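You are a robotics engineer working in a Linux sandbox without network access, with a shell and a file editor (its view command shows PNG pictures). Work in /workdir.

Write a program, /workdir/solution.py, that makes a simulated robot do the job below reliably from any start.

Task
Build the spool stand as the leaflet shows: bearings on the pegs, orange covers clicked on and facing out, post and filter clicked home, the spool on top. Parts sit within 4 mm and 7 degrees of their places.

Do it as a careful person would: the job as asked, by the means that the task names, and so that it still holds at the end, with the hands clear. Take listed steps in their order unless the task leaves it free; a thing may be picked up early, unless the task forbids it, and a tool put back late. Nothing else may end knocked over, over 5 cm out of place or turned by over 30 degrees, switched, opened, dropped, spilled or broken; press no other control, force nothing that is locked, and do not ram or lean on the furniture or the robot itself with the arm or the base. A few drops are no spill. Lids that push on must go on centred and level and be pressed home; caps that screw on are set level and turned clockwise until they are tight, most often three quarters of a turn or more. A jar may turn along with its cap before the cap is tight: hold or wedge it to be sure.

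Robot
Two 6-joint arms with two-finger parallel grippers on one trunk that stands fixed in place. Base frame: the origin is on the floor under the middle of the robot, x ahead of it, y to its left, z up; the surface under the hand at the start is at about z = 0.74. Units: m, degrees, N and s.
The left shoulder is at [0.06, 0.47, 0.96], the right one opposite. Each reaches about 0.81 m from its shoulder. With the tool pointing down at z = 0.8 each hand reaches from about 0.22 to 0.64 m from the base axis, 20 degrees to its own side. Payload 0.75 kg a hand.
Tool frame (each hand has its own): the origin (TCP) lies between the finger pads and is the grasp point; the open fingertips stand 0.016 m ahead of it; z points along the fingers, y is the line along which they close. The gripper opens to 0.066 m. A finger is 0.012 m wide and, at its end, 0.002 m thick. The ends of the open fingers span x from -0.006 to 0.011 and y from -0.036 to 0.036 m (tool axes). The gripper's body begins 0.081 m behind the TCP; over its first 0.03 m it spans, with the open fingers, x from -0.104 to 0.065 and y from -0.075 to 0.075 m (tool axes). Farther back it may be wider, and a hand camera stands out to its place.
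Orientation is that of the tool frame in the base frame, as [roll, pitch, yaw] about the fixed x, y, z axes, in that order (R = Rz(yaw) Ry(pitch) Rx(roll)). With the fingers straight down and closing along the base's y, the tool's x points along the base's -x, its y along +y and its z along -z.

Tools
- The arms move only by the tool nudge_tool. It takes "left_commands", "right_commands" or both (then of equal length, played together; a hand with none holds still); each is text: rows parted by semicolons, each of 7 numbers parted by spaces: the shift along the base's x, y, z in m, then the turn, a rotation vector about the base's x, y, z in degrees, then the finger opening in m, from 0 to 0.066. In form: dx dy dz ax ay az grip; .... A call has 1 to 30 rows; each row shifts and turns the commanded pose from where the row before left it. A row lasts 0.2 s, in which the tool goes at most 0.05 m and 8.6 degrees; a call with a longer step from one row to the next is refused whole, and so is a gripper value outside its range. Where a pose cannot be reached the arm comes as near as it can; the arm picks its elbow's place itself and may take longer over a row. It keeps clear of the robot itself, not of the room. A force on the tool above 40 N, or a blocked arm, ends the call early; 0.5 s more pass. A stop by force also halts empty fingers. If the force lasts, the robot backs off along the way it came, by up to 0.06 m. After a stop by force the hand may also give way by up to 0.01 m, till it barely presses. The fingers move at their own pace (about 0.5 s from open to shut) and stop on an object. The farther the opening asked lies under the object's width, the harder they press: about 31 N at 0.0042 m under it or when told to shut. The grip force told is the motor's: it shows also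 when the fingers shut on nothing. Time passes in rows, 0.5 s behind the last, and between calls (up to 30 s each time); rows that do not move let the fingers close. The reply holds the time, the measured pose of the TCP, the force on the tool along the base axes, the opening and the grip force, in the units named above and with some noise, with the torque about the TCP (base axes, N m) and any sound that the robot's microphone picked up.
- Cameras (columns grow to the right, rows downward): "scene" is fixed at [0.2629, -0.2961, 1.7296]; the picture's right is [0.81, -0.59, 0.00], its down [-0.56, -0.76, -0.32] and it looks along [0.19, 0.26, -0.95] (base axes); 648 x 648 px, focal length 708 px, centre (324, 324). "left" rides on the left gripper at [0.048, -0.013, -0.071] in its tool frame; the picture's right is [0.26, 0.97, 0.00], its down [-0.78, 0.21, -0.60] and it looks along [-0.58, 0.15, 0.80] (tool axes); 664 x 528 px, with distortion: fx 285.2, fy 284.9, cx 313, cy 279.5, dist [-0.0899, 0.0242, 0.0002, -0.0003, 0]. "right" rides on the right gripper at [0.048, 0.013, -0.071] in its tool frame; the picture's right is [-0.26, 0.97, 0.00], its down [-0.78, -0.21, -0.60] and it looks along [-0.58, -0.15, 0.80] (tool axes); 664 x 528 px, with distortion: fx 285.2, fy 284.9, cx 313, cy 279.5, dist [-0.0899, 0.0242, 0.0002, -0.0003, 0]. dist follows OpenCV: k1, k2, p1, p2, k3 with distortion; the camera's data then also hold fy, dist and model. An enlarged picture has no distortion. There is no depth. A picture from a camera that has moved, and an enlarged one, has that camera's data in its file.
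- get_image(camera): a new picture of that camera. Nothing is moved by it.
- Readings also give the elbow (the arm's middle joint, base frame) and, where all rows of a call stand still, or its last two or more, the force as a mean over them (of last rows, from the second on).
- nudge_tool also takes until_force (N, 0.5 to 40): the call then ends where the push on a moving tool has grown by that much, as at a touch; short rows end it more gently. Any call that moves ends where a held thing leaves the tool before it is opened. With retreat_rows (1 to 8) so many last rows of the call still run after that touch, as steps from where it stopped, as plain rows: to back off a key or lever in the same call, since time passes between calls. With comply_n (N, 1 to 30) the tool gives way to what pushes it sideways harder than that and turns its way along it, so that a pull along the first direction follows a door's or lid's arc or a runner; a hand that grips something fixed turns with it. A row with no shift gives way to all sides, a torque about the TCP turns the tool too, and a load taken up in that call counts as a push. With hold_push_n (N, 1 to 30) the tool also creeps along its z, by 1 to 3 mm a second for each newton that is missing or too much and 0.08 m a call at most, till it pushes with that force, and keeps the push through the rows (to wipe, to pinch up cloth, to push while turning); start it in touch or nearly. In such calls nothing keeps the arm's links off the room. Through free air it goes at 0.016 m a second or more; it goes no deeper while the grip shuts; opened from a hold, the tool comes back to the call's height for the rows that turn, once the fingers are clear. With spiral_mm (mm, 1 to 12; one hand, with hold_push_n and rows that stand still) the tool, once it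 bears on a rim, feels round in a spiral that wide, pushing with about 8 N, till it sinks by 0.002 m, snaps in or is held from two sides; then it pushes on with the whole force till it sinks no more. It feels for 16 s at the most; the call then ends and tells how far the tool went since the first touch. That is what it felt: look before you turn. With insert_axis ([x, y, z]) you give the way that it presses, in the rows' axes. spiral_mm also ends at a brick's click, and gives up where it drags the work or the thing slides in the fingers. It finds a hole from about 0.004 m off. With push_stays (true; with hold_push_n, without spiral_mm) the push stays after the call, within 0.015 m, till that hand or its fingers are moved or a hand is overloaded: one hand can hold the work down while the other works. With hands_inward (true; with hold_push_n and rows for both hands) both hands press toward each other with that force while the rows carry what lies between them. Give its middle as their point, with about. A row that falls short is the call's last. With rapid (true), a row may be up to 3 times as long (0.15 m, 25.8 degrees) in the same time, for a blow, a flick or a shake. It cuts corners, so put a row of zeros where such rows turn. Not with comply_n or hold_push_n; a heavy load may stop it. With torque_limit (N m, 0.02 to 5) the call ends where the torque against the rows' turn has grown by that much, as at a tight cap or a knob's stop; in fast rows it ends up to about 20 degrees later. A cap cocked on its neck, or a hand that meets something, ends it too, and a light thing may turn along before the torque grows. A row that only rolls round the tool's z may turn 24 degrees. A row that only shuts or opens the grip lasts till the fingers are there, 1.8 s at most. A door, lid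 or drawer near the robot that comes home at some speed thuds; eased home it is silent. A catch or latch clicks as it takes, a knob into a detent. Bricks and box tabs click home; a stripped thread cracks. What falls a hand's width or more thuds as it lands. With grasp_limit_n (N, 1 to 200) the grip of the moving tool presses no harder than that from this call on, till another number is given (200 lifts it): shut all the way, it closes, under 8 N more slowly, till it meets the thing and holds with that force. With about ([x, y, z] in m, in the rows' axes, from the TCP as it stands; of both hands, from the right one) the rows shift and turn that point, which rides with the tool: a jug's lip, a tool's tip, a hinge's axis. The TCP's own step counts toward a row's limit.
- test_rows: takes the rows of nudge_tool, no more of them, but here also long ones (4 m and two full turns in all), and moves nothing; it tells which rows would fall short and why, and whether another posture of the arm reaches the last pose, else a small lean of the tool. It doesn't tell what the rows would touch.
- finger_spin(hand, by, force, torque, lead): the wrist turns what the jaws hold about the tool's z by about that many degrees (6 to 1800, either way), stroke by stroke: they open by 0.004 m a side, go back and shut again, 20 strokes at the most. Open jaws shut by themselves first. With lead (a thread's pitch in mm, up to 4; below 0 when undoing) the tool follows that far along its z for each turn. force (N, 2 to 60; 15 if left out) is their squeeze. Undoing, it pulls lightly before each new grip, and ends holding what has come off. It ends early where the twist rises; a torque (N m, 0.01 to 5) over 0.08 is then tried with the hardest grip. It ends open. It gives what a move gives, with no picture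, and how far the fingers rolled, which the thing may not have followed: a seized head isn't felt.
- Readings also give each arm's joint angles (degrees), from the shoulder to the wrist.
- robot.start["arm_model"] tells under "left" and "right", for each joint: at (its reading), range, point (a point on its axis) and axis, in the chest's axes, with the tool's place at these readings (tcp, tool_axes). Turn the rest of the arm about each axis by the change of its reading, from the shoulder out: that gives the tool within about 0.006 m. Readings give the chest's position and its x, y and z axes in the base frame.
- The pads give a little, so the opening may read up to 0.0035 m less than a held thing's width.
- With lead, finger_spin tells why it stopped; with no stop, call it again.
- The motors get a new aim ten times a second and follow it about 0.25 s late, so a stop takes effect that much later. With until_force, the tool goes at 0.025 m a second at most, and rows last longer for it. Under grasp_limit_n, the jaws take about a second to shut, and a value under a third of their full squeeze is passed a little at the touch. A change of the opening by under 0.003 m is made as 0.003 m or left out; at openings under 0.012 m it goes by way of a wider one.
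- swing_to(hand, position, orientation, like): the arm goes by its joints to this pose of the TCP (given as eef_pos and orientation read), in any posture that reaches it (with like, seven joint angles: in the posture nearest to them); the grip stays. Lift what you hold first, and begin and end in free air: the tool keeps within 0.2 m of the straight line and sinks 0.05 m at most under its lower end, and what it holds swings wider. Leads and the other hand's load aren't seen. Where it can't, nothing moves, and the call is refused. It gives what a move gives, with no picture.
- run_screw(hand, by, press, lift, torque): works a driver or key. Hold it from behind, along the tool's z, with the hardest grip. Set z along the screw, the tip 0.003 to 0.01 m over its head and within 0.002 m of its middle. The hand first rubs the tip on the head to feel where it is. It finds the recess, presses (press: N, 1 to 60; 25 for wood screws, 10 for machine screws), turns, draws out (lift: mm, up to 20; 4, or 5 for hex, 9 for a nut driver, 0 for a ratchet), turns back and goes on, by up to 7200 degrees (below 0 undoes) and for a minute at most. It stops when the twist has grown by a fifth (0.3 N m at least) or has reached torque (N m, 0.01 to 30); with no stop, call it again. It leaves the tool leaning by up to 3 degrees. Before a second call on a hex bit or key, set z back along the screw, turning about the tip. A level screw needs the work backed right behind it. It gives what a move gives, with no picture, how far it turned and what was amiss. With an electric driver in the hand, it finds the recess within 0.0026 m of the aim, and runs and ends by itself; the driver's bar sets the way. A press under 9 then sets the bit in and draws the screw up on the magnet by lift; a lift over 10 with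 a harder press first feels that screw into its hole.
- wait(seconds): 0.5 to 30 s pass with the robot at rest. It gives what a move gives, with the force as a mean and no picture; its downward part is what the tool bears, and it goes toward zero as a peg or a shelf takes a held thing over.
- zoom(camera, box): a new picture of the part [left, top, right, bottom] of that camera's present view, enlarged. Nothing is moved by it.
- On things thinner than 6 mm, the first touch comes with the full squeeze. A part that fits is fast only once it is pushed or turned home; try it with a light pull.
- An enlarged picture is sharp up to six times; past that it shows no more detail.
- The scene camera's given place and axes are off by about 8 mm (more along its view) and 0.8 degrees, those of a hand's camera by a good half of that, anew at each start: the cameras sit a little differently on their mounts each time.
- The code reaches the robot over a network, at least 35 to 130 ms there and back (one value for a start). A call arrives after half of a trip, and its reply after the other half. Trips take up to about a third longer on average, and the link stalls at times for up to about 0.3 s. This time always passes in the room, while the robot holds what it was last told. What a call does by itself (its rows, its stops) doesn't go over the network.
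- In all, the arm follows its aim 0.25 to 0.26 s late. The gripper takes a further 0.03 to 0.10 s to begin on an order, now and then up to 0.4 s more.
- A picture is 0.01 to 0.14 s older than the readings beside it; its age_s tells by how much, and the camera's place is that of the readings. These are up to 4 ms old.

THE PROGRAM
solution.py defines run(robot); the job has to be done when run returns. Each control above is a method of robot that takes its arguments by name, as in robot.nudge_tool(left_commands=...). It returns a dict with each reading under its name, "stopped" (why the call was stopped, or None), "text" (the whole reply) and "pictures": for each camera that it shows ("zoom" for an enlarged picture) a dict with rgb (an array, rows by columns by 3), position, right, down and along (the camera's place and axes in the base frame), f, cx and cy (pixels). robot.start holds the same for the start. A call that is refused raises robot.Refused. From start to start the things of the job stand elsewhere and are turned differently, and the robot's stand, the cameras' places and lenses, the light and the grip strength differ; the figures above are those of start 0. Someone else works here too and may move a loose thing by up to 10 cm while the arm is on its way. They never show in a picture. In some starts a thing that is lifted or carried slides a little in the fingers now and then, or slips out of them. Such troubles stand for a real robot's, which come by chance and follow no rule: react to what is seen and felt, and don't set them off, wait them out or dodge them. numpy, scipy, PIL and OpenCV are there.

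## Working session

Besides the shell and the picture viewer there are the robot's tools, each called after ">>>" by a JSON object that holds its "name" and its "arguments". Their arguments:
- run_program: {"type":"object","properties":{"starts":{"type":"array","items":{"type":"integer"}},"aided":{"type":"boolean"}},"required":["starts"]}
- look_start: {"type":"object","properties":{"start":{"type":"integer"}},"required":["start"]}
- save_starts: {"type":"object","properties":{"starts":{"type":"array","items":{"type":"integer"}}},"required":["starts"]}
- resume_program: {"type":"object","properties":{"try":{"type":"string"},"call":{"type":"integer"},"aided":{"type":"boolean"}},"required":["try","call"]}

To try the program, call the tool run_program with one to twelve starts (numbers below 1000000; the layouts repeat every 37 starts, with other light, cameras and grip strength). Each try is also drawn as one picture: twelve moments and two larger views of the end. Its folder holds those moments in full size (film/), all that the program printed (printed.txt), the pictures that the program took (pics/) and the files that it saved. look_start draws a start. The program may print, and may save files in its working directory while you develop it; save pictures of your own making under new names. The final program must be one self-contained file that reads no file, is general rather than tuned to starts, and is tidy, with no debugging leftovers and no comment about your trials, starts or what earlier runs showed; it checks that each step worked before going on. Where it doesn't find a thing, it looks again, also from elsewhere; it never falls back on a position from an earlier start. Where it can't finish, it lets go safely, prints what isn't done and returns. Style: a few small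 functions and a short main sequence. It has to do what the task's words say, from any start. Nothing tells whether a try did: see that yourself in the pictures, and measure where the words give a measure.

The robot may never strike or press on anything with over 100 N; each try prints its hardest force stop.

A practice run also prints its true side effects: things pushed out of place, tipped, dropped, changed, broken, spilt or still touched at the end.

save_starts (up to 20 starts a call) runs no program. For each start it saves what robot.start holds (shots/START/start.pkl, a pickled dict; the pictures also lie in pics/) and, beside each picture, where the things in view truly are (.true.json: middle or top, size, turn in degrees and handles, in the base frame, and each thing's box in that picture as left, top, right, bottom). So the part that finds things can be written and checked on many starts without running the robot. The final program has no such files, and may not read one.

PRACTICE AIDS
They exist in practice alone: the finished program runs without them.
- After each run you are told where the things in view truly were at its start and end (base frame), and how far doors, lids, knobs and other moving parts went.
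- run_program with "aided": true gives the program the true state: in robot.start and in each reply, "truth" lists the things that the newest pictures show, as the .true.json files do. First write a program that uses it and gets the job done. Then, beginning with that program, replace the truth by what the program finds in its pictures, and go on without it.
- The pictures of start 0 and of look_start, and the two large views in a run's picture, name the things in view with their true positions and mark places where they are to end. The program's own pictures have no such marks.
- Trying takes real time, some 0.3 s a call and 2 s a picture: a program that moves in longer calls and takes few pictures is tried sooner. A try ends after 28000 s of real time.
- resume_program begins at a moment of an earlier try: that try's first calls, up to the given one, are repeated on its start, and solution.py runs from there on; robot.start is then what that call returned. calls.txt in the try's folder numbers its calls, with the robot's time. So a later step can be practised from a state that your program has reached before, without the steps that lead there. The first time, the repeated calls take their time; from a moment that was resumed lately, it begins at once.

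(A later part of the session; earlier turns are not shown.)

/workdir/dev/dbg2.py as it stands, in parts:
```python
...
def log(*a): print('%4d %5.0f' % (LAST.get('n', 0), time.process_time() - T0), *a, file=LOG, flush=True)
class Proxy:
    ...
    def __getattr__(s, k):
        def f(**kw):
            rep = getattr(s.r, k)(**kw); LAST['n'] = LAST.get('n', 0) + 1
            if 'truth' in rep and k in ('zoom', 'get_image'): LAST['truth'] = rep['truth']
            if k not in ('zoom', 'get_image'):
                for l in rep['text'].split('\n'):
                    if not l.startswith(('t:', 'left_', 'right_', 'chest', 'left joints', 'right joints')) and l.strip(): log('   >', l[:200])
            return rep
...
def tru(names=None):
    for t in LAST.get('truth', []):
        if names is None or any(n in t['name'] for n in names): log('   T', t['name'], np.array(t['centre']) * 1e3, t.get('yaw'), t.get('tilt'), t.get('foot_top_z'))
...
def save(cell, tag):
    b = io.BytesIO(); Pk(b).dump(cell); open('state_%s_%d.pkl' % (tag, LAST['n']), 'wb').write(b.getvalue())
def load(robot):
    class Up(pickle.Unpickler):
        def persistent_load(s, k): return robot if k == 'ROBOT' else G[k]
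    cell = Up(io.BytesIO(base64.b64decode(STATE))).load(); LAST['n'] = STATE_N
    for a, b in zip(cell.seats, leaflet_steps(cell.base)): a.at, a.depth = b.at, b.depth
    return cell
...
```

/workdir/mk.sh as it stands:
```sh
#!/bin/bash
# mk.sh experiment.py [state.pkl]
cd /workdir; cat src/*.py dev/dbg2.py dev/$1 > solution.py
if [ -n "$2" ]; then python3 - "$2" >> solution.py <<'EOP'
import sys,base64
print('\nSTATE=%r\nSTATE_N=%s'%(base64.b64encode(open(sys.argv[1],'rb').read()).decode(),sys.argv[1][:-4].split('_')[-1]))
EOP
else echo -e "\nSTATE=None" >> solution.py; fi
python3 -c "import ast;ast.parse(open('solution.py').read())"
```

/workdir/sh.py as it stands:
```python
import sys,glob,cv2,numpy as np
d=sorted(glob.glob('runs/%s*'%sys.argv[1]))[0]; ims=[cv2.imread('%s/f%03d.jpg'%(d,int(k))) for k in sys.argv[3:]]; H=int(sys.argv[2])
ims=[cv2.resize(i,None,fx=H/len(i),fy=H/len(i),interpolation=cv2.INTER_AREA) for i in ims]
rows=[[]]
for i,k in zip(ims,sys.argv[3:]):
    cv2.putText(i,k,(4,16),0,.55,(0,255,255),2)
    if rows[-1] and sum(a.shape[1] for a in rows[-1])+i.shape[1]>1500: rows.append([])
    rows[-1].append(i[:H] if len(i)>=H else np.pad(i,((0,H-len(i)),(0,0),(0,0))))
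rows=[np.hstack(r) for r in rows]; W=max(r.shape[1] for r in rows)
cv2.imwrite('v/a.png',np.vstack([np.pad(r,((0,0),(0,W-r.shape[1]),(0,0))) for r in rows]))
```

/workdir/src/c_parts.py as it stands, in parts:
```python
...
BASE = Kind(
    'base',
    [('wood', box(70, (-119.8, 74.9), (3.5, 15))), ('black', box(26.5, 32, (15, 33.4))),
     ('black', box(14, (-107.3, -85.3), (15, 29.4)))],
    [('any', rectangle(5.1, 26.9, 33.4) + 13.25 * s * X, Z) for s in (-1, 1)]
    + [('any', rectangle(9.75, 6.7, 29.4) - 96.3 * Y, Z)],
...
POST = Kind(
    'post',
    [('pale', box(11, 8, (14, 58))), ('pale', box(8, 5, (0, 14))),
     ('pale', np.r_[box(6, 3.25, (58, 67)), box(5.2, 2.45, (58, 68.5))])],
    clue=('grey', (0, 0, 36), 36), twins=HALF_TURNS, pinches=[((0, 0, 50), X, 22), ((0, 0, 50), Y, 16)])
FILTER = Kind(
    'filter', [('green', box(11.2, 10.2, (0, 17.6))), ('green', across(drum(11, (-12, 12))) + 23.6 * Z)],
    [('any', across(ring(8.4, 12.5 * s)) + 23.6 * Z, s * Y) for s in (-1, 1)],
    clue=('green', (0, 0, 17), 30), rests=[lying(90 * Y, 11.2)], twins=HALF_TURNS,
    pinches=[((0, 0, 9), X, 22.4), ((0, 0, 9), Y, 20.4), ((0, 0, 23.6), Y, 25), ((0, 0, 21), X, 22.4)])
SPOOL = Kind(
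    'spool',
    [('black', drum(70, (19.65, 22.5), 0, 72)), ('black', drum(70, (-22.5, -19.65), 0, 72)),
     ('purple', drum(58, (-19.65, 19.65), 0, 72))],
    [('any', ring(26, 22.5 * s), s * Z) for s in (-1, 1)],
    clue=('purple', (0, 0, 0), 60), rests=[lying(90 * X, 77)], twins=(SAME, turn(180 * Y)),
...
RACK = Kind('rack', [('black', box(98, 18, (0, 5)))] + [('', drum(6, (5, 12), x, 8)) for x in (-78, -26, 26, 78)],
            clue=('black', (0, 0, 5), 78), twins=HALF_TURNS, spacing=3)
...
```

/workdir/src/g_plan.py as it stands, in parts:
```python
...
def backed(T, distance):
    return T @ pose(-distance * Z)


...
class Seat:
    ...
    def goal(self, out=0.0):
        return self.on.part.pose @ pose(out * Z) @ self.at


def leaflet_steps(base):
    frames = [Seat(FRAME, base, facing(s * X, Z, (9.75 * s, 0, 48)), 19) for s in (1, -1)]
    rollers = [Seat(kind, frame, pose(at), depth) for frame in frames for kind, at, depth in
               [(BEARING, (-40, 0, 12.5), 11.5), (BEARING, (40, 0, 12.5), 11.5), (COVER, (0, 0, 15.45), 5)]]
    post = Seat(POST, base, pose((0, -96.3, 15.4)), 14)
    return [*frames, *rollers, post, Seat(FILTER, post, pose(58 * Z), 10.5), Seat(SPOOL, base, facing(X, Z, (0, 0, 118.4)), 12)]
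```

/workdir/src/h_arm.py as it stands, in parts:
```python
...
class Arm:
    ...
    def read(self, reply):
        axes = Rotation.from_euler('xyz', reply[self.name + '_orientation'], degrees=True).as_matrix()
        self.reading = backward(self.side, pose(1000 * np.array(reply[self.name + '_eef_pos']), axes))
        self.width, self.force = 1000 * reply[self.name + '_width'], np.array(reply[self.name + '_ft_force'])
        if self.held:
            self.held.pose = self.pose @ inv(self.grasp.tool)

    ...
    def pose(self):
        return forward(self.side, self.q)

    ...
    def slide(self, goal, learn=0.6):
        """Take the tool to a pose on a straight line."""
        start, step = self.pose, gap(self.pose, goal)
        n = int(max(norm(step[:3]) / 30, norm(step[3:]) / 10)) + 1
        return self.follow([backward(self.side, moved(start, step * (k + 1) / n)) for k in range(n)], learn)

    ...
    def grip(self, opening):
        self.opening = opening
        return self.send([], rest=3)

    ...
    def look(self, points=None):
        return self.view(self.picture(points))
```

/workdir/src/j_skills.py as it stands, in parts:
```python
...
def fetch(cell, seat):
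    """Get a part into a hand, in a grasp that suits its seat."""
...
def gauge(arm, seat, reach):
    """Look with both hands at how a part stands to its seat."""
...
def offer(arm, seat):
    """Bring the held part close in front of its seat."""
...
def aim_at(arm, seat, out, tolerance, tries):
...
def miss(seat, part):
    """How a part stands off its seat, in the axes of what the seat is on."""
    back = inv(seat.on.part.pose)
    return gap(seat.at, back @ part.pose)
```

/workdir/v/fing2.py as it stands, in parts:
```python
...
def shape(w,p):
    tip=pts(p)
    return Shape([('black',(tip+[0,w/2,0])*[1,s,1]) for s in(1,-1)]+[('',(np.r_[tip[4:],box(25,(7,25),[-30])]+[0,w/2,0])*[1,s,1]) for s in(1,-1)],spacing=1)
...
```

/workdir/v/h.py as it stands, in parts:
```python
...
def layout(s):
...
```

View /workdir/v/a.png

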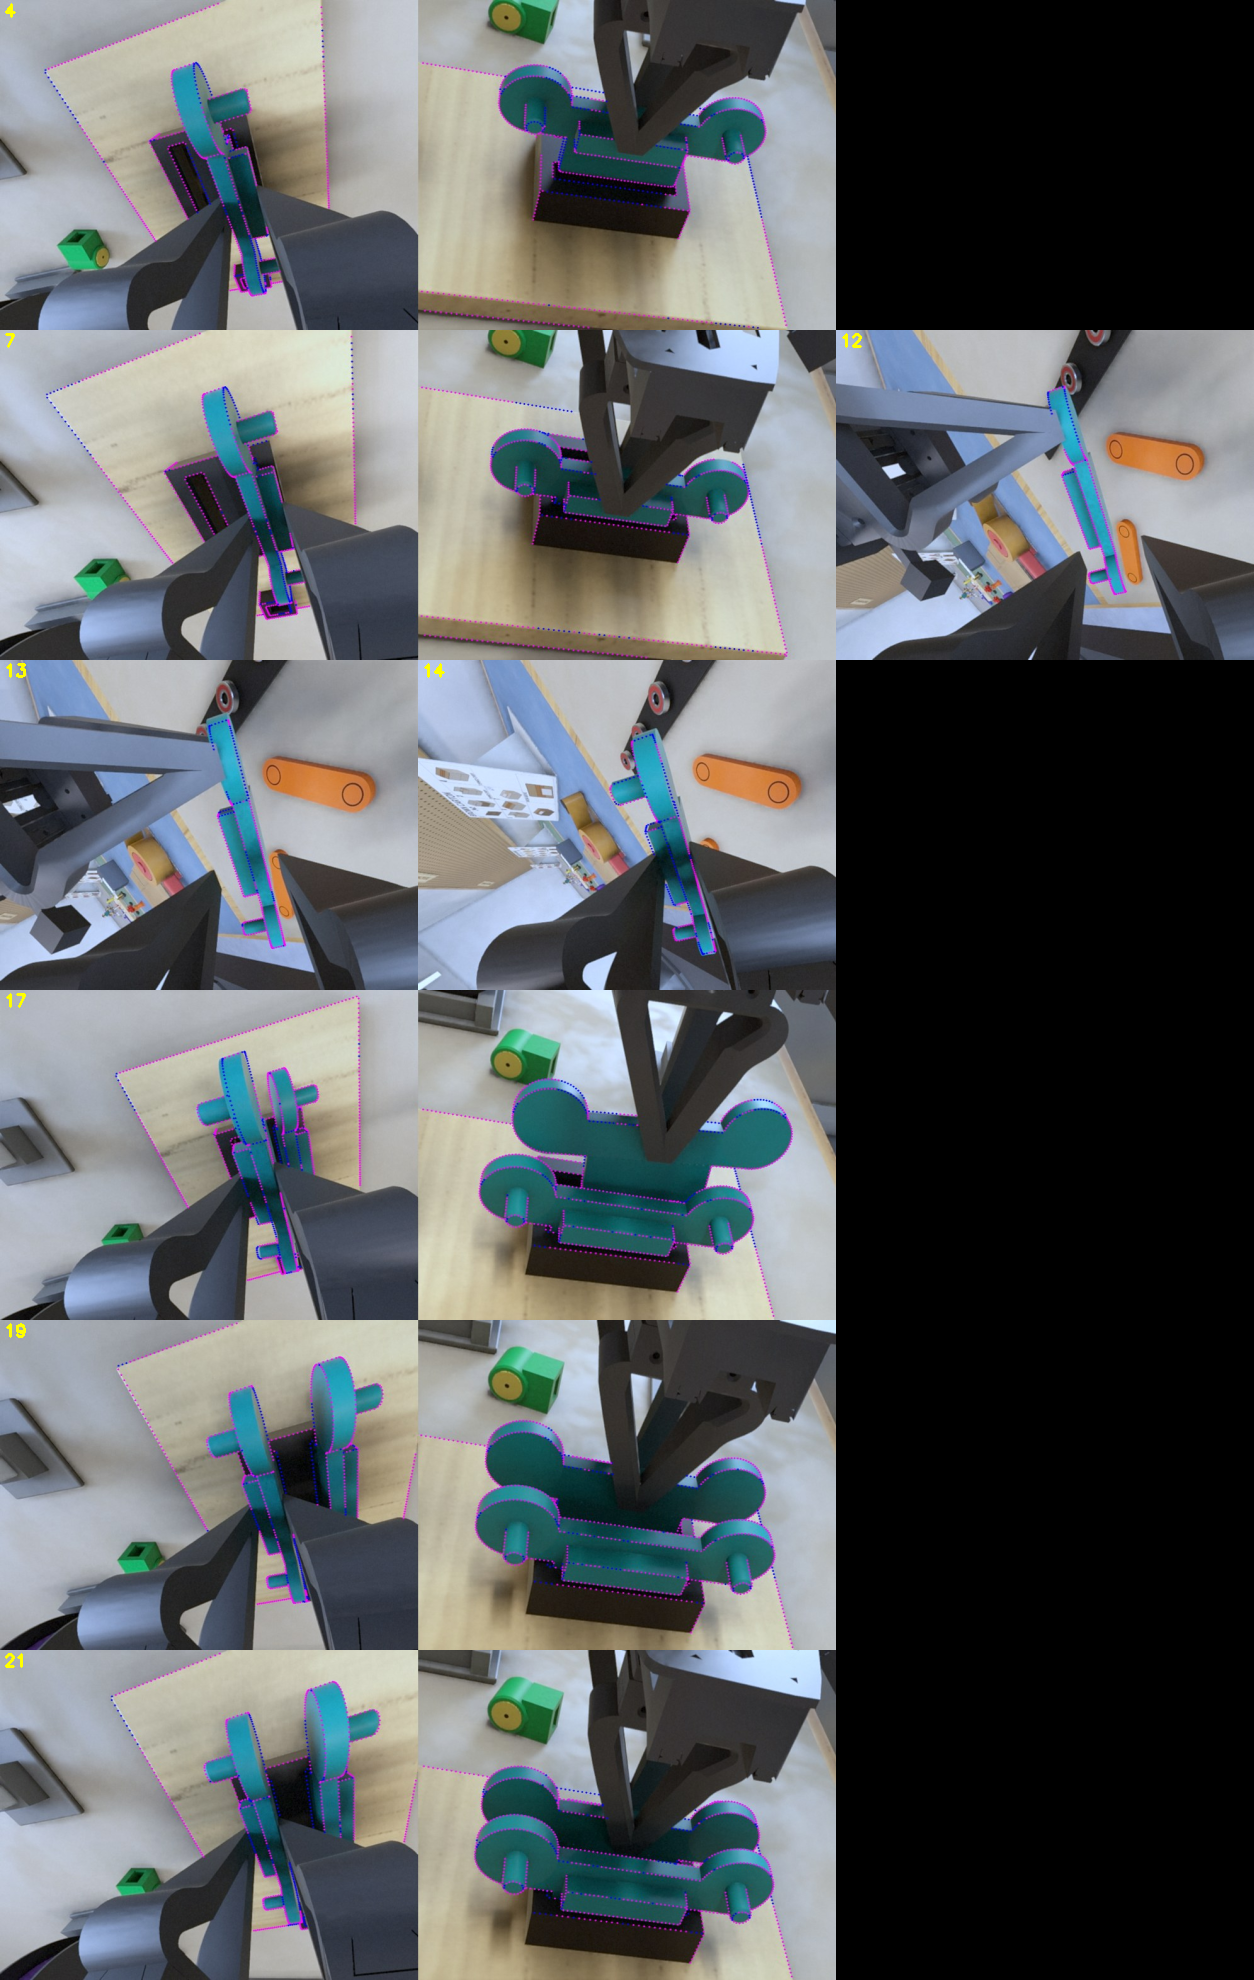

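```bash
cd /workdir; grep -v "   T " runs/012_start11/log.txt | sed -n 25,75p | cut -c1-190; cat > v/q.py <<'E'
exec(open('/workdir/v/h.py').read())
for s in range(20):
    L=layout(s)
    print(s,' '.join('%s(%.0f,%.0f,%.0f)'%(b.shape.name[:3],*b.pose[:2,3],np.degrees(np.arctan2(b.pose[1,1],b.pose[0,1]))-90) for b in L if b.shape in (BASE,RACK,FILTER,POST) ),' '.join('sp(%.0f,%.0f,%.0f)'%(*b.pose[:2,3],np.degrees(np.arctan2(b.pose[1,2],b.pose[0,2]))) for b in L if b.shape is SPOOL))
E
python3 v/q.py
```

```text
  20     1    > right joints allow a turn about the tool's z of: [150.0, -190.0]
  20     1  travel right [ 290. -400. 1040.] miss [ 0.3 -2.6 -1.9  0.3  0.4 -0.4] q [ 17. -24. 118.  -0.  83.  17.]
  20    18 offsets [-0.6 -0.  -0.5  1.  -0.2  1.5] [-2.2 -0.1 -0.3  4.   0.4  1.9]
  20    42 base [ 389.7 -115.8  758.6]
  20    42 spool [ 476.2 -327.7  819.4]
  20    42 chock [ 476.2 -327.7  750. ]
  20    42 leaflet [ 774.4 -110.1  874.5]
  20    42 rack [499.  147.6 746.6]
  20    42 frame [561.8  86.2 750.4]
  20    42 frame [545.8 339.9 750.4]
  20    42 cover [399.6  89.4 744.5]
  20    42 cover [308.7 198.3 744.7]
  20    42 filter [ 405.9 -255.3  751. ]
  20    42 bearing [498.4  68.6 756.8]
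  20    42 bearing [498.2 225.3 757.7]
  20    42 bearing [498.1 174.2 757. ]
  20    42 bearing [499.3 121.  756.4]
  20    42 holder [ 306.7 -275.8  748.2]
  20    42 post [ 307.9 -275.1  778.4]
  20    44 route frame 6.6 -1 at [42.4  0.  20.9] z [-0.3  0.  -1. ] y [ 0. -1.  0.] w 28 tw 0 => at [-3.6  7.   7.6] z [-0. -1.  0.] y [0. 0. 1.] w 15 tw 0
  21    44    > right joints allow a turn about the tool's z of: [160.0, -190.0]
  21    44  travel right [ 290. -400. 1040.] miss [ 0.4  0.3 -0.3 -0.1  0.1 -0. ] q [ 18. -24. 118.  -1.  84.  18.]
  22    44    > left joints allow a turn about the tool's z of: [110.0, -240.0]
  22    44  travel left [547.5 140.9 809.1] miss [ -6.8   1.9 -18.6   0.3   2.2  -0.5] q [ 30.  54.  57.  15.  63. -63.]
  23    44   fit f003 spot fra 0.83 [ 0.7  3.1  0.6  0.4 -0.2  0.2]
  24    44    > left joints allow a turn about the tool's z of: [110.0, -230.0]
  24    44  slide left [544.8 135.2 783.3] miss [-1.8  2.3 -3.3  0.3  0.5 -0.2] F [ 4.4 -2.   2.3]
  25    44    > left joints allow a turn about the tool's z of: [110.0, -230.0]
  26    44    > left joints allow a turn about the tool's z of: [110.0, -230.0]
  27    44    > left joints allow a turn about the tool's z of: [110.0, -230.0]
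  27    44  settle left True miss [-0.1  0.1 -0.8 -0.6  0.5 -0. ] F [10.3 -5.8 -1.4]
  28    44   fit f004 spot fra 0.83 [0.  0.  0.3 0.  0.1 0. ]
  29    44    > left joints allow a turn about the tool's z of: [110.0, -230.0]
  29    44  slide left [545.4 129.6 762.4] miss [-1.9  1.  -0.5  0.1  0.  -0.2] F [-14.2   9.8   3.9]
  30    44    > left joints allow a turn about the tool's z of: [110.0, -230.0]
  30    44  settle left True miss [ 1.1 -0.2  0.1 -0.3 -0.7  0.2] F [ 6.2 -2.9 -1.2]
  31    44    > left joints allow a turn about the tool's z of: [110.0, -230.0]
  31    44  grip left 0 26.5 F [ 1.5 -1.  -0.3]
  32    44    > left joints allow a turn about the tool's z of: [110.0, -230.0]
  32    44  slide left [546.6 129.9 782.7] miss [-0.6  0.7 -3.3  0.3  0.3  0.1] F [ 3.  -1.9 -7.4]
  33    44    > left joints allow a turn about the tool's z of: [110.0, -230.0]
  33    44  slide left [545.9 130.6 814.4] miss [ 0.6  0.1 -1.   0.1  0.1  0.2] F [ 0.2 -0.3 -7.5]
  34    45   fit f005 spot fra 0.92 [-0.1  0.  -0.4  1.1  0.4  1.3]
  34    45   hold left at [42.4  0.2 20.5] z [-0.3 -0.  -1. ] y [ 0. -1.  0.] w 28 tw 0
  34    45 route frame 4.0 -1 at [42.4  0.2 20.5] z [-0.3 -0.  -1. ] y [ 0. -1.  0.] w 28 tw 0 => at [-3.6  7.   7.6] z [-0. -1.  0.] y [0. 0. 1.] w 15 tw 0
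  35    45    > left joints allow a turn about the tool's z of: [170.0, -170.0]
  35    45  travel left [379.5  41.2 896.1] miss [ 0.5  2.3  1.   0.3 -0.9  0.5] q [ 42.  24. 100.  57.  36.   2.]
  36    45   fit f006 spot fra 0.88 [-0.1 -0.1  0.1 -0.2  0.   0.1]
  36    45   hold left at [42.5  0.1 20.6] z [-0.3 -0.  -1. ] y [ 0. -1.  0.] w 28 tw 0
  37    45    > right joints allow a turn about the tool's z of: [150.0, -200.0]
  37    45  travel right [420.9 -14.  920.8] miss [ -6.4   1.4 -15.7  -1.7   0.9  -0.3] q [42. 32. 85. 49. 42. 26.]
0 bas(531,-195,-180) pos(277,-291,-121) fil(335,-312,4) rac(486,170,-96) sp(506,-360,-82)
1 bas(528,-182,-183) pos(318,-262,-97) fil(304,-353,-186) rac(510,180,-68) sp(434,-360,-73)
2 bas(492,-241,-263) pos(340,-359,-127) fil(401,-533,-245) rac(425,43,-86) sp(575,-397,-108)
3 bas(455,-295,-88) pos(372,-450,-99) fil(315,-538,-252) rac(482,-106,-69) sp(492,-521,-63)
4 bas(463,-223,-212) pos(288,-340,-74) fil(337,-180,-169) rac(389,54,-110) sp(386,-484,-126)
5 bas(468,-135,-82) pos(313,-287,-87) fil(376,-448,-259) rac(529,133,-87) sp(460,-284,-100)
6 bas(500,-252,17) pos(373,-450,-80) fil(278,-311,-61) rac(538,-20,-76) sp(513,-479,-71)
7 bas(346,-241,8) pos(300,-445,-76) fil(535,-482,-27) rac(473,-43,-85) sp(431,-471,-96)
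8 bas(482,-148,33) pos(315,-278,-87) fil(302,-159,-148) rac(508,68,-90) sp(368,-418,-74)
9 bas(492,-205,-121) pos(268,-203,-83) fil(313,-457,-258) rac(499,56,-89) sp(515,-355,-89)
10 bas(534,-231,23) pos(322,-402,-94) fil(294,-293,88) rac(513,44,-91) sp(383,-521,-74)
11 bas(361,-115,89) pos(301,-276,-96) fil(382,-249,-16) rac(490,147,-90) sp(470,-326,-91)
12 bas(470,-231,-222) pos(273,-368,-95) fil(318,-520,-226) rac(543,78,-99) sp(439,-404,-80)
13 bas(418,-91,3) pos(279,-243,-72) fil(273,-350,57) rac(581,155,-69) sp(440,-345,-99)
14 bas(558,-144,-1) pos(333,-351,-98) fil(292,-237,-36) rac(463,127,-113) sp(537,-421,-79)
15 bas(505,-207,-266) pos(296,-291,-97) fil(348,-523,-27) rac(563,62,-120) sp(454,-432,-65)
16 bas(463,-293,85) pos(452,-423,-95) fil(345,-266,83) rac(570,-83,-108) sp(549,-522,-95)
17 bas(476,-315,-194) pos(335,-464,-71) fil(322,-646,-213) rac(531,25,-94) sp(459,-482,-62)
18 bas(396,-229,90) pos(449,-435,-58) fil(330,-429,-178) rac(552,50,-82) sp(599,-422,-108)
19 bas(495,-190,-181) pos(305,-195,-95) fil(394,-474,-235) rac(517,106,-96) sp(436,-328,-94)
```

```bash
cd /workdir; grep -v "   T \|joints allow" runs/012_start11/log.txt | sed -n 37,56p | cut -c1-190; sed -i 's/(9.75 \* s, 0, 48)), 19)/(9.75 * s, 0, 49.5)), 18)/' src/g_plan.py
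cat > dev/e2.py <<'E'
def experiment(robot):
    cell = load(robot)
    for i, seat in list(enumerate(cell.seats))[2:4]:
        if seat.part: continue
        arm = next((a for a in cell.arms if a.held), None) or fetch(cell, seat); part = arm.held; save(cell, 'held%d' % i)
        offer(arm, seat)
        def g(reach): gauge(arm, seat, reach); log('MISS', miss(seat, part)); tru(['frame', 'base', 'bearing'][:3 if reach < 2.5 else 0])
        g(4); arm.slide(seat.goal(seat.depth + 3) @ arm.grasp.tool); aim_at(arm, seat, seat.depth + 3, 1, 4)
        g(2); aim_at(arm, seat, seat.depth + 1, .6, 12)
        for out in (seat.depth - 4, 4, 0, -2):
            arm.slide(seat.goal(out) @ arm.grasp.tool, 0)
            g(2)
        arm.slide(arm.pose, 0); arm.held = None; seat.part = part
        arm.grip(arm.grasp.width + 6); arm.slide(backed(arm.pose, 50)); arm.opening = 66
        arm.look(); tru(['frame', 'base', 'bearing']); save(cell, 'done%d' % i)
E
./mk.sh e2.py runs/013_start11/state_done1_165.pkl
```

```text
  27    44  settle left True miss [-0.1  0.1 -0.8 -0.6  0.5 -0. ] F [10.3 -5.8 -1.4]
  28    44   fit f004 spot fra 0.83 [0.  0.  0.3 0.  0.1 0. ]
  29    44  slide left [545.4 129.6 762.4] miss [-1.9  1.  -0.5  0.1  0.  -0.2] F [-14.2   9.8   3.9]
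  30    44  settle left True miss [ 1.1 -0.2  0.1 -0.3 -0.7  0.2] F [ 6.2 -2.9 -1.2]
  31    44  grip left 0 26.5 F [ 1.5 -1.  -0.3]
  32    44  slide left [546.6 129.9 782.7] miss [-0.6  0.7 -3.3  0.3  0.3  0.1] F [ 3.  -1.9 -7.4]
  33    44  slide left [545.9 130.6 814.4] miss [ 0.6  0.1 -1.   0.1  0.1  0.2] F [ 0.2 -0.3 -7.5]
  34    45   fit f005 spot fra 0.92 [-0.1  0.  -0.4  1.1  0.4  1.3]
  34    45   hold left at [42.4  0.2 20.5] z [-0.3 -0.  -1. ] y [ 0. -1.  0.] w 28 tw 0
  34    45 route frame 4.0 -1 at [42.4  0.2 20.5] z [-0.3 -0.  -1. ] y [ 0. -1.  0.] w 28 tw 0 => at [-3.6  7.   7.6] z [-0. -1.  0.] y [0. 0. 1.] w 15 tw 0
  35    45  travel left [379.5  41.2 896.1] miss [ 0.5  2.3  1.   0.3 -0.9  0.5] q [ 42.  24. 100.  57.  36.   2.]
  36    45   fit f006 spot fra 0.88 [-0.1 -0.1  0.1 -0.2  0.   0.1]
  36    45   hold left at [42.5  0.1 20.6] z [-0.3 -0.  -1. ] y [ 0. -1.  0.] w 28 tw 0
  37    45  travel right [420.9 -14.  920.8] miss [ -6.4   1.4 -15.7  -1.7   0.9  -0.3] q [42. 32. 85. 49. 42. 26.]
  38    45   fit f007 spot fra 0.87 [-0.9  2.4 -0.7 -0.3  0.5  0.3]
  39    45  slide right [423.5   5.6 901. ] miss [ 0.4 -1.3 -1.1  0.1 -0.1 -0.2] F [-10.2  -8.6   1.4]
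  42    45  settle right True miss [ 0.6 -0.1  0.5  0.6 -0.2  0. ] F [ 0.4 -0.3 -0.8]
  43    45   fit f008 spot fra 0.87 [ 0.2  0.5  0.   0.7 -0.7 -0.2]
  44    45  slide right [423.5  21.4 885.2] miss [-0.6 -0.9 -1.1  0.   0.3 -0.2] F [-8.7 -7.5  2.9]
  47    45  settle right False miss [ 0.4 -0.4 -1.4  0.2  0.  -0.2] F [ 3.3  3.6 -0.7]
```

>>> {"name": "resume_program", "arguments": {"try": "013_start11", "call": 165, "aided": true}}

```text
start 11: the program ran to its end; ended at 520 s after 133 calls; force stops 0; side effects: none; picture: runs/014_start11/film.png
truly, at the start (base frame, m): stand base middle [0.383, -0.115, 0.756], turned 89.0 degrees; roller frame middle [0.536, 0.338, 0.75], turned 112.0 degrees; ball bearing middle [0.49, 0.225, 0.755], turned -90.0 degrees; ball bearing middle [0.49, 0.173, 0.755], turned -90.0 degrees; roller frame middle [0.552, 0.086, 0.75], turned 94.0 degrees; ball bearing middle [0.49, 0.121, 0.755], turned -90.0 degrees; ball bearing middle [0.49, 0.069, 0.755], turned -90.0 degrees; small spool middle [0.47, -0.326, 0.817], turned -1.0 degrees; frame cover middle [0.392, 0.089, 0.744], turned 51.0 degrees; frame cover middle [0.302, 0.197, 0.744], turned 150.0 degrees; guide post middle [0.301, -0.276, 0.78], turned -96.0 degrees; dust filter middle [0.399, -0.254, 0.751], turned -16.0 degrees; post holder middle [0.301, -0.276, 0.749], turned -96.0 degrees; bearing rack middle [0.49, 0.147, 0.748], turned -90.0 degrees; spool chock middle [0.47, -0.326, 0.75], turned -91.0 degrees
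truly, at the end (base frame, m): stand base middle [0.38, -0.127, 0.756], turned 91.0 degrees; roller frame middle [0.358, -0.147, 0.779], turned 1.0 degrees; ball bearing middle [0.317, -0.094, 0.788], turned 171.0 degrees; ball bearing middle [0.49, 0.173, 0.755], turned -90.0 degrees; roller frame middle [0.357, -0.106, 0.779], turned -179.0 degrees; ball bearing middle [0.49, 0.121, 0.755], turned -90.0 degrees; ball bearing middle [0.389, -0.092, 0.766], turned -160.0 degrees; small spool middle [0.47, -0.326, 0.817], turned -1.0 degrees; frame cover middle [0.392, 0.089, 0.744], turned 51.0 degrees; frame cover middle [0.302, 0.197, 0.744], turned 150.0 degrees; dust filter middle [0.399, -0.254, 0.751], turned -16.0 degrees; bearing rack middle [0.49, 0.147, 0.748], turned -90.0 degrees; post holder middle [0.301, -0.276, 0.749], turned -96.0 degrees; spool chock middle [0.47, -0.326, 0.75], turned -91.0 degrees; red tape gun middle [0.414, 0.549, 0.769], turned 10.0 degrees
```

```bash
cd /workdir; sed -i "s/'left joints', 'right joints'))/'left joints', 'right joints', 'left joint', 'right joint'))/" dev/dbg2.py; grep -v "joints allow" runs/014_start11/log.txt | grep -v "T frame cover\|T ball bearing .490\|T roller frame .3.. -13" | cut -c1-170
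```

```text
 165    14 route bearing 6.7 -1 at [ 0.   0.9 14.6] z [ 0.   0.3 -1. ] y [-1.  0.  0.] w 22 tw 0 => at [ 13.6   0.  -11.4] z [-1.  -0.   0.3] y [-0.  1. -0.] w 22 tw 0
 166    14  travel right [ 290. -400. 1040.] miss [ 2.3  0.2 10.4  0.6 -0.9  0.1] q [ 17. -25. 116.  -1.  85.  17.]
 168    14  travel left [488.5  75.5 819.6] miss [-2.4  3.9 -5.1  0.1  1.2 -0.2] q [43. 45. 68. -1. 52.  7.]
 169    14   fit f001 spot bea 0.85 [-1.   1.5  1.6 -0.1 -0.1  0.9]
 170    14  slide left [492.3  73.  792.9] miss [ 0.9  1.2 -0.6  0.1  0.1  0. ] F [-9.3 10.1  4.3]
 171    14  settle left True miss [ 0.6  0.2 -0.9 -0.1  0.2  0. ] F [ 3.6 -3.8 -1.1]
 172    14   fit f002 spot bea 0.87 [-0.2  0.  -0.4 -0.   0.  -1.4]
 173    14  slide left [497.1  69.7 771.6] miss [-0.1  1.3 -0.1 -0.1  0.2  0.4] F [-10.7  10.6   4.1]
 174    14  settle left True miss [ 0.6  0.9 -0.1 -0.1 -0.   0.1] F [-4.6  3.4  1.3]
 175    14  grip left 0 20.8 F [ 1.3 -2.2  0.7]
 176    14  slide left [497.6  68.9 792.1] miss [-0.8  0.5 -3.1  0.   0.4  0. ] F [ 1.8 -2.1 -8.5]
 177    14  slide left [496.8  69.4 824.1] miss [ 0.3 -0.4 -0.9 -0.  -0.1  0.1] F [ 0.1 -0.8 -7.4]
 178    14   fit f003 spot bea 0.92 [-0.1  0.1  0.2 -0.3  0.   0.1]
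 178    14   hold left at [ 0.   0.7 14.8] z [ 0.   0.3 -1. ] y [-1. -0. -0.] w 22 tw 0
 178    24 route bearing 5.9 -1 at [ 0.   0.7 14.8] z [ 0.   0.3 -1. ] y [-1. -0. -0.] w 22 tw 0 => at [ 13.1   3.5 -11.4] z [-0.9 -0.2  0.3] y [-0.3  1.  -0. ] w 22 tw 0
 179    24  travel left [404.1  44.1 890.8] miss [ 0.6 -1.4  3.1  0.  -0.1 -0.2] q [33. 38. 85. 70. 63. -0.]
 180    24   fit f004 spot bea 0.96 [ 0.  -0.  -0.1  0.3  0.1 -0. ]
 180    24   hold left at [ 0.1  0.8 14.7] z [ 0.   0.3 -1. ] y [-1. -0. -0.] w 22 tw 0
 181    24  travel right [410.6 -25.9 918. ] miss [ -6.9  -0.9 -16.2  -3.8   1.3   0.5] q [ 36.  39.  80.  64.  64. 125.]
 182    24   fit f005 spot bea 0.82 [-0.1 -0.6  0.8  0.3 -0.2 -0.2]
 183    24  slide right [404.2  -3.  902.8] miss [-0.7 -3.9 -4.4 -2.1  0.6 -0.4] F [-9.7 -8.3  3.8]
 186    24  settle right False miss [ 0.9 -0.9 -0.7 -0.4 -0.2 -0.5] F [ 8.5  6.1 -1.3]
 187    24   fit f006 spot bea 0.81 [-0.9  2.3 -1.6 -0.6  0.1  0.4]
 188    24  slide right [396.7  16.4 890.2] miss [-1.7 -0.6  0.9 -0.3  0.3  0.1] F [-10.6  -8.6   2.6]
 190    24  settle right True miss [ 0.9  0.1  0.6 -0.1 -0.5 -0.4] F [ 6.   6.1 -1.4]
 191    24  grip right 0 20.7 F [ 1.1  3.3 -0.3]
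 192    24  grip left 34 33.8 F [12.7 -9.3 -6.7]
 193    24  slide left [418.8  83.4 919.7] miss [ 2.5  1.8  1.1 -0.4 -0.2  0.1] F [12.5 -7.6 -6. ]
 194    25  travel left [ 290.  400. 1040.] miss [ 2.4 -0.  10.9 -0.4 -1.2 -0.3] q [ 17. -25. 116.  -1.  84.  17.]
 195    25   fit f007 spot bea 0.69 [ 0.8 -0.4 -0.8  0.  -1.1  0. ]
 195    25   hold right at [ 11.2   1.2 -11.1] z [-0.9 -0.2  0.4] y [-0.3  1.   0. ] w 22 tw 0
 195    33 route bearing 4.7 1 at [ 11.2   1.2 -11.1] z [-0.9 -0.2  0.4] y [-0.3  1.   0. ] w 22 tw 0 => None
 197    33  travel right [406.9 -61.  844.9] miss [-6.4 -2.9 -9.6 -0.1  5.2  1.3] q [ 58.  58.  42. -22.  97. -30.]
 198    34   fit f008 spot_stand bas 0.81 fra 0.86 fra 0.75 [ 0.9 -0.3  1.5  0.2  0.2 -0.5]
 199    34  travel left [491.8 225.3 961.7] miss [ -4.2  -2.3 -11.2   1.8   2.2  -0.1] q [ 6. 41. 95. 95. 94. 45.]
 200    34  slide right [407.3 -64.6 800.6] miss [-7.3  2.  -2.2  0.7  2.9  1.4] F [1.5 1.9 4.2]
 201    34   fit f009 spot_stand bas 0.59 fra 0.67 fra 0.66 [-1.8  1.   0.5  1.3  1.  -1.1]
 203    35   fit f010 gauge bea 0.62 bas 0.73 fra 0.76 fra 0.54 [ 0.3 -0.4  0.4  0.   0.1 -0. ] [ 0.7  0.6  0.4 -0.1  0.  -0.1] [ 1.5 -2.7 -2.1  0.2  0.9 -0.9]
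 203    35 MISS [ 6.   1.4 19.3 -1.   2.2  3.1]
 204    35  slide right [405.8 -67.4 796.8] miss [-4.9  1.4 -2.3  0.6  1.7  0.9] F [2.2 3.3 4.1]
 207    35  settle right True miss [-0.7  0.3  0.2  0.2  0.1  0.5] F [ -6.7 -11.5   0.7]
 209    36   fit f011 gauge bea 0.64 bas 0.72 fra 0.74 fra 0.53 [ 0.   0.2 -0.1  0.  -0.1  0. ] [-0.8 -1.9 -1.2 -0.2 -0.1  0.2] [-0.2 -0.1 -0.2  0.1 -1.3 -0.3]
 209    36 MISS [ 0.4  0.1 14.9 -0.6  1.   0.3]
 209    36    T stand base [ 383. -115.  756.] 89.0 0 [0.74, 0.773]
 209    36    T roller frame [ 361. -134.  779.] -1.0 90 [0.755, 0.803]
 209    36    T roller frame [361. -95. 779.] 179.0 91 [0.755, 0.803]
 209    36    T ball bearing [400. -80. 788.] 162.0 79 [0.772, 0.804]
 209    36    T bearing rack [490. 147. 748.] -90.0 0 [0.74, 0.757]
 211    36  settle right True miss [-0.4  0.4  0.1  0.6  0.2 -0.1] F [-2.8 -5.1  0. ]
 212    36  slide right [405.3 -74.4 797.2] miss [-1.2  3.  -2.8  0.5  0.2  0.3] F [12.3 25.4 -1.7]
 214    37   fit f012 gauge bea 0.77 bas 0.70 fra 0.47 fra 0.48 [-0.2 -0.1  0.2  0.2 -0.3  0.2] [-0.8 -2.6 -1.4 -0.2 -0.2  0.7] [ 1.2  0.9  1.3 -0.2  9.8  0.8]
 214    37 MISS [ 2.2 -4.5 11.2 10.8 -2.6  0.1]
 214    37    T stand base [ 383. -115.  756.] 89.0 0 [0.74, 0.773]
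 214    37    T roller frame [ 361. -135.  779.] -1.0 90 [0.755, 0.803]
 214    37    T roller frame [361. -96. 780.] 179.0 86 [0.755, 0.805]
 214    37    T ball bearing [399. -84. 786.] 162.0 79 [0.77, 0.802]
 214    37    T bearing rack [490. 147. 748.] -90.0 0 [0.74, 0.757]
 215    37  slide right [405.4 -80.4 801.3] miss [-4.4  6.6  0.4  0.4  0.2  0.9] F [ 9.6 20.   0. ]
 217    38   fit f013 gauge bea 0.82 bas 0.68 fra 0.85 fra 0.44 [-0.5 -0.  -0.2 -0.2  0.3 -0.3] [ 1.4  4.6  2.4  0.7  0.2 -0.8] [ 0.  -0.  -0.1 -0.1  0.   0.3]
 217    38 MISS [ 3.7 -3.  11.8  1.9  1.5  2.5]
 217    38    T stand base [ 383. -116.  756.] 89.0 0 [0.74, 0.773]
 217    38    T roller frame [ 360. -135.  779.] -1.0 90 [0.755, 0.803]
 217    38    T roller frame [360. -97. 781.] 178.0 86 [0.753, 0.809]
 217    38    T ball bearing [396. -85. 791.] 179.0 90 [0.775, 0.806]
 217    38    T bearing rack [490. 147. 748.] -90.0 0 [0.74, 0.757]
 218    38  slide right [403.9 -86.  804.7] miss [-4.5  7.5  1.2  0.7  0.3  1.3] F [ 8.2 16.1  0.6]
 220    39   fit f014 gauge bea 0.81 bas 0.50 fra 0.45 fra 0.40 [ 0.7 -0.6 -0.4  0.  -0.4 -0.9] [ 1.1  4.7  0.5  0.6  0.2 -0.1] [-0.7  0.4  1.3  0.2 -0.4 -1. ]
 220    39 MISS [ 5.5 -1.   8.1  0.1  3.3  0.9]
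 220    39    T stand base [ 383. -120.  756.] 87.0 0 [0.74, 0.773]
 220    39    T roller frame [ 360. -139.  779.] -3.0 90 [0.755, 0.803]
 220    39    T roller frame [ 361. -100.  781.] 177.0 86 [0.753, 0.809]
 220    39    T ball bearing [395. -89. 794.] -178.0 93 [0.779, 0.81]
 220    39    T bearing rack [490. 147. 748.] -90.0 0 [0.74, 0.757]
 221    39  slide right [404.6 -88.8 806.8] miss [-5.7  9.5  1.2  0.8  0.   1.7] F [4.  9.8 0.5]
 223    39   fit f015 gauge bea 0.81 bas 0.51 fra 0.52 fra 0.38 [-0.5 -0.4  0.  -0.1 -0.2 -0.2] [ 0.3  0.5  0.4  0.3 -0.2  0.2] [ 0.1  0.1 -0.2  0.1 -0.2 -0.3]
 223    39 MISS [ 6.5  0.7  8.2 -0.5  2.1  0.5]
 223    39    T stand base [ 383. -121.  756.] 87.0 0 [0.74, 0.773]
 223    39    T roller frame [ 360. -139.  779.] -3.0 90 [0.755, 0.803]
 223    39    T roller frame [ 361. -101.  781.] 177.0 86 [0.753, 0.809]
 223    39    T ball bearing [394. -90. 796.] -178.0 94 [0.78, 0.812]
 223    39    T bearing rack [490. 147. 748.] -90.0 0 [0.74, 0.757]
 224    39  slide right [398.9 -79.3 808. ] miss [-1.   0.3 -0.1 -0.   0.5  0.5] F [-0.1  0.5  0.4]
 225    39  grip right 28 27.7 F [ 0.9  0.4 -0.8]
 226    39  slide right [383.9 -68.7 854.7] miss [ 0.1  1.6  1.8 -0.1  0.4  0.4] F [ 2.2  2.7 -6.7]
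 227    39    T stand base [ 383. -121.  756.] 87.0 0 [0.74, 0.773]
 227    39    T roller frame [ 360. -139.  779.] -3.0 90 [0.755, 0.803]
 227    39    T roller frame [362. -99. 779.] 177.0 92 [0.755, 0.803]
 227    39    T ball bearing [393. -87. 766.] -164.0 90 [0.751, 0.782]
 227    39    T bearing rack [490. 147. 748.] -90.0 0 [0.74, 0.757]
 227    47 route bearing 5.0 -1 at [-2.5  2.5 10.5] z [ 0. -0. -1.] y [-0.7 -0.7  0. ] w 22 tw 0 => at [  8.2   8.2 -10.8] z [-0.7 -0.7  0.3] y [-0.7  0.7 -0. ] w 22 tw 0
 228    47  travel right [ 290. -400. 1040.] miss [ 3.  -2.6  6.3  0.  -1.9 -0.7] q [ 17. -25. 117.  -2.  83.  18.]
 229    48  travel left [501.4 223.6 818.2] miss [-3.6 -0.1 -2.5 -0.2  1.4 -0.5] q [29. 40. 77.  1. 64.  2.]
 230    48   fit f016 spot bea 0.89 [-0.   1.   2.  -0.  -0.3 -0.1]
 231    48  slide left [498.4 225.3 790.3] miss [-1.7 -0.7 -0.7 -0.1  0.4  0.3] F [ 2.4 -1.   3.9]
 234    48  settle left True miss [ 0.   0.3  0.3 -0.  -0.3 -0.1] F [ 6.9 -3.3 -2.1]
 235    48   fit f017 spot bea 0.92 [-0.6  0.2 -0.1  0.  -0.2 -0.7]
 236    48  slide left [498.6 224.8 768.7] miss [-1.6  0.8 -1.6  0.2 -0.1  0. ] F [ 1.6 -0.5  3.3]
 237    48  settle left True miss [-0.5 -0.4 -0.  -0.1 -0.4  0. ] F [ 8.2 -4.4 -4.6]
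 238    48  grip left 0 20.7 F [ 4.1 -2.7 -1.5]
 239    48  slide left [498.1 224.2 788.7] miss [-1.   0.3  0.7 -0.   0.2  0.1] F [ 1.4 -1.3 -7.3]
 240    48  slide left [497.1 224.4 824.4] miss [-0.3 -0.  -0.2  0.1  0.1 -0.2] F [ 0.7 -0.4 -7.3]
 241    48   fit f018 spot bea 0.94 [ 0.   0.   0.6 -0.1  0.5 -0.1]
 241    48   hold left at [-2.5  2.5 11.1] z [-0.  0. -1.] y [-0.7 -0.7 -0. ] w 22 tw 0
 241    55 route bearing 4.6 -1 at [-2.5  2.5 11.1] z [-0.  0. -1.] y [-0.7 -0.7 -0. ] w 22 tw 0 => at [  5.8  10.1 -10.8] z [-0.5 -0.8  0.3] y [-0.9  0.5 -0. ] w 22 tw 0
 242    55  travel left [401.7  41.9 892.4] miss [-0.2 -1.5 -0.4 -0.3  0.2 -0.3] q [ 38.  29.  99.  74.  41. -32.]
 243    55   fit f019 spot bea 0.96 [-0.   0.   0.1  0.  -0.1 -0.1]
 243    55   hold left at [-2.4  2.5 11.2] z [-0.  0. -1.] y [-0.7 -0.7 -0. ] w 22 tw 0
 244    55  travel right [397.7 -23.  918. ] miss [-10.1  -2.4 -15.9  -3.1   1.2  -0.1] q [42. 27. 96. 65. 39. 86.]
 245    55   fit f020 spot bea 0.70 [ 0.1 -0.7  1.2 -0.3 -0.   0. ]
 246    55  slide right [400.   -0.1 902.1] miss [ 0.5 -1.9 -2.6 -1.2  0.6 -0.4] F [-7.6 -8.3  3.3]
 249    55  settle right False miss [-1.  -1.2 -1.1 -0.5  0.6  0.2] F [-4.4 -4.6 -0.9]
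 250    55   fit f021 spot bea 0.74 [ 0.9  2.7 -2.6 -0.8  0.   0. ]
 251    55  slide right [400.1  18.1 885.8] miss [-0.8  0.7 -1.8 -0.   0.2 -0.1] F [ -7.6 -10.    3.5]
 252    55  settle right True miss [ 0.8 -0.3 -0.7  0.5  0.2 -0.1] F [ 1.8  2.7 -1.4]
 253    55  grip right 0 20.7 F [-2.1 -0.2 -1. ]
 254    55  grip left 34 33.7 F [10.9 -7.6 -6.2]
 255    55  slide left [401.4  80.4 922.5] miss [ 0.7 -0.1 -0.  -0.1 -0.   0.1] F [ 9.  -7.5 -5.5]
 256    55  travel left [ 290.  400. 1040.] miss [ 3.4  3.8 11.7 -0.  -2.1  0.6] q [ 17. -25. 117.  -1.  84.  18.]
 257    56   fit f022 spot bea 0.80 [ 1.   0.7 -0.4  0.2  3.3 -0.4]
 257    56   hold right at [  4.8   8.8 -11.8] z [-0.5 -0.8  0.3] y [-0.9  0.5 -0. ] w 22 tw 0
 257    63 route bearing 1.8 1 at [  4.8   8.8 -11.8] z [-0.5 -0.8  0.3] y [-0.9  0.5 -0. ] w 22 tw 0 => None
 259    63  travel right [326.8 -62.  846.8] miss [-4.5 -4.5 -2.7 -0.9  4.4  0.4] q [ 65.  41.  73. -19.  79. -13.]
 260    64   fit f023 spot_stand bas 0.64 fra 0.15 fra 0.76 bea 0.04 [-0.4 -0.3  0.5 -0.1  0.5 -0.4]
 261    64  travel left [391.7 146.5 920.9] miss [ -9.8  -3.5 -10.8   2.6   3.2  -0.9] q [ 21.  38. 115. 106.  89.  28.]
 262    64  slide right [326.8 -65.8 800.8] miss [-9.2 -2.2 -2.9  0.   2.4  1.2] F [0.4 2.6 3.5]
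 263    65   fit f024 spot_stand bas 0.55 fra 0.17 fra 0.81 bea 0.08 [ 2.5 -0.7  0.5 -0.   3.2  0.2]
 265    66   fit f025 gauge bea 0.69 bas 0.61 fra 0.88 fra 0.70 bea 0.13 [ 0.7 -0.8 -0.5  0.1 -0.   0. ] [ 1.  -1.2 -2.1  2.3 -0.4  0.2] [-0.4 -0.4 -0.5  0.2 -2.9 -0.4]
 265    66 MISS [10.5 -0.5 13.4 -6.8  1.4 -0.5]
 266    66  slide right [328.5 -66.4 797. ] miss [-3.7  1.2 -0.6  0.4  1.4  0.6] F [ -5.6 -14.1   2.7]
 268    66  settle right True miss [ 0.2  0.1 -0.5  0.4  0.7  0.3] F [-0.6 -0.1  0.8]
 270    67   fit f026 gauge bea 0.70 bas 0.86 fra 0.83 fra 0.72 bea 0.12 [-0.4  1.3  0.9  0.4 -0.  -0.3] [-0.5 -0.4  1.2  0.4  0.7 -0.3] [ 0.8  0.4 -1.7  0.  -0.1  0.1]
 270    67 MISS [ 0.2  0.5 15.  -1.6  0.1 -0. ]
 270    67    T stand base [ 383. -121.  756.] 87.0 0 [0.74, 0.773]
 270    67    T roller frame [ 360. -139.  779.] -3.0 90 [0.755, 0.803]
 270    67    T ball bearing [322. -81. 789.] 159.0 82 [0.773, 0.804]
 270    67    T roller frame [362. -99. 779.] 177.0 92 [0.755, 0.803]
 270    67    T ball bearing [393. -87. 766.] -164.0 90 [0.751, 0.782]
 270    67    T bearing rack [490. 147. 748.] -90.0 0 [0.74, 0.757]
 282    67  settle right False miss [-0.2 -0.8  0.1  0.9  0.8 -0.3] F [-0.4 -2.8 -0.1]
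 283    67  slide right [328.6 -73.8 796.2] miss [-0.1  2.  -0.   0.2 -0.4  0.2] F [ 7.9 19.3 -0.9]
 285    68   fit f027 gauge bea 0.77 bas 0.82 fra 0.74 fra 0.71 bea 0.15 [-0.2 -0.2 -0.4 -0.4 -0.2  0.2] [-0.4 -0.  -0.2 -0.  -0.  -0.3] [0.6 0.1 1.2 0.  4.8 0. ]
 285    68 MISS [-0.6 -0.5 10.7  6.1 -1.8  0.7]
 285    68    T stand base [ 383. -121.  756.] 87.0 0 [0.74, 0.773]
 285    68    T roller frame [ 360. -139.  779.] -3.0 90 [0.755, 0.803]
 285    68    T ball bearing [323. -86. 788.] 156.0 80 [0.773, 0.803]
 285    68    T roller frame [ 362. -100.  779.] 178.0 89 [0.754, 0.805]
 285    68    T ball bearing [393. -87. 766.] -164.0 90 [0.751, 0.782]
 285    68    T bearing rack [490. 147. 748.] -90.0 0 [0.74, 0.757]
 286    68  slide right [327.  -79.4 798. ] miss [-1.2  3.6  0.6  0.   0.2  0.2] F [ 6.5 17.6 -0.8]
 288    68   fit f028 gauge bea 0.82 bas 0.63 fra 0.63 fra 0.71 bea 0.14 [-1.8  0.9  0.2 -0.1  0.2  1.1] [ 0.3  1.2  0.4  0.   0.1 -0.3] [ 0.2  0.1 -0.  -0.1  0.8  0.3]
 288    68 MISS [-0.3 -0.6  9.8  3.2 -0.3  0.4]
 288    68    T stand base [ 382. -123.  756.] 88.0 0 [0.74, 0.773]
 288    68    T roller frame [ 359. -142.  779.] -2.0 90 [0.755, 0.803]
 288    68    T ball bearing [320. -90. 789.] 170.0 87 [0.774, 0.804]
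 288    68    T roller frame [ 360. -103.  780.] 178.0 86 [0.754, 0.806]
 288    68    T ball bearing [392. -88. 766.] -163.0 90 [0.751, 0.781]
 288    68    T bearing rack [490. 147. 748.] -90.0 0 [0.74, 0.757]
 289    68  slide right [324.9 -86.1 799.6] miss [-2.5  4.2  0.3  0.3  0.   0.7] F [ 6.8 16.8  0.1]
 291    69   fit f029 gauge bea 0.82 bas 0.38 fra 0.28 fra 0.60 bea 0.14 [ 0.8  0.9 -0.9  0.3 -0.1  0.6] [ 1.8  4.5 -0.9  0.1  0.5 -0.6] [-0.9 -0.1  2.8 -0.1  2.4 -0.1]
 291    69 MISS [ 0.2 -0.9  2.4  2.6  0.1  1. ]
 291    69    T stand base [ 380. -126.  756.] 90.0 0 [0.74, 0.773]
 291    69    T roller frame [ 358. -146.  779.] 0.0 90 [0.755, 0.803]
 291    69    T ball bearing [318. -96. 790.] 178.0 90 [0.775, 0.805]
 291    69    T roller frame [ 357. -107.  780.] -180.0 86 [0.755, 0.806]
 291    69    T ball bearing [390. -91. 766.] -161.0 90 [0.751, 0.781]
 291    69    T bearing rack [490. 147. 748.] -90.0 0 [0.74, 0.757]
 292    69  slide right [322.2 -86.9 801.1] miss [-0.7  3.1 -0.2  0.1  0.3  0.7] F [ 6.2 16.3 -1.5]
 294    70   fit f030 gauge bea 0.78 bas 0.51 fra 0.27 fra 0.61 bea 0.14 [ 2.1 -1.5 -0.3  0.3 -0.1  2.2] [1.7 2.8 0.  0.  0.3 0.6] [-0.6 -0.2  1.4 -0.1  0.6  0.1]
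 294    70 MISS [ 0.4 -0.8  2.1  0.1 -1.8  0.7]
 294    70    T stand base [ 380. -127.  756.] 91.0 0 [0.74, 0.773]
 294    70    T roller frame [ 358. -147.  779.] 1.0 90 [0.755, 0.803]
 294    70    T ball bearing [317. -97. 790.] -177.0 93 [0.775, 0.805]
 294    70    T roller frame [ 357. -108.  781.] -179.0 86 [0.755, 0.806]
 294    70    T ball bearing [389. -92. 766.] -161.0 90 [0.751, 0.781]
 294    70    T bearing rack [490. 147. 748.] -90.0 0 [0.74, 0.757]
 295    70  slide right [321.5 -83.8 800.9] miss [-0.1  0.1  0.1 -0.1  0.1  0.2] F [-1.3 -6.   0.1]
 296    70  grip right 28 27.7 F [ 0.1 -1.1 -2.2]
 297    70  slide right [307.8 -72.6 847.9] miss [-2.2  1.5  0.1 -0.3  0.4  0.2] F [ 0.3 -0.2 -7.3]
 298    70    T stand base [ 380. -127.  756.] 91.0 0 [0.74, 0.773]
 298    70    T roller frame [ 358. -147.  779.] 1.0 90 [0.755, 0.803]
 298    70    T ball bearing [317. -94. 788.] 171.0 86 [0.773, 0.803]
 298    70    T roller frame [ 357. -106.  779.] -179.0 93 [0.754, 0.803]
 298    70    T ball bearing [389. -92. 766.] -160.0 90 [0.751, 0.781]
 298    70    T bearing rack [490. 147. 748.] -90.0 0 [0.74, 0.757]
```

```bash
cd /workdir; python3 sh.py 014 360 5 7 11 12 26 27 28
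```

```text
(no output)
```

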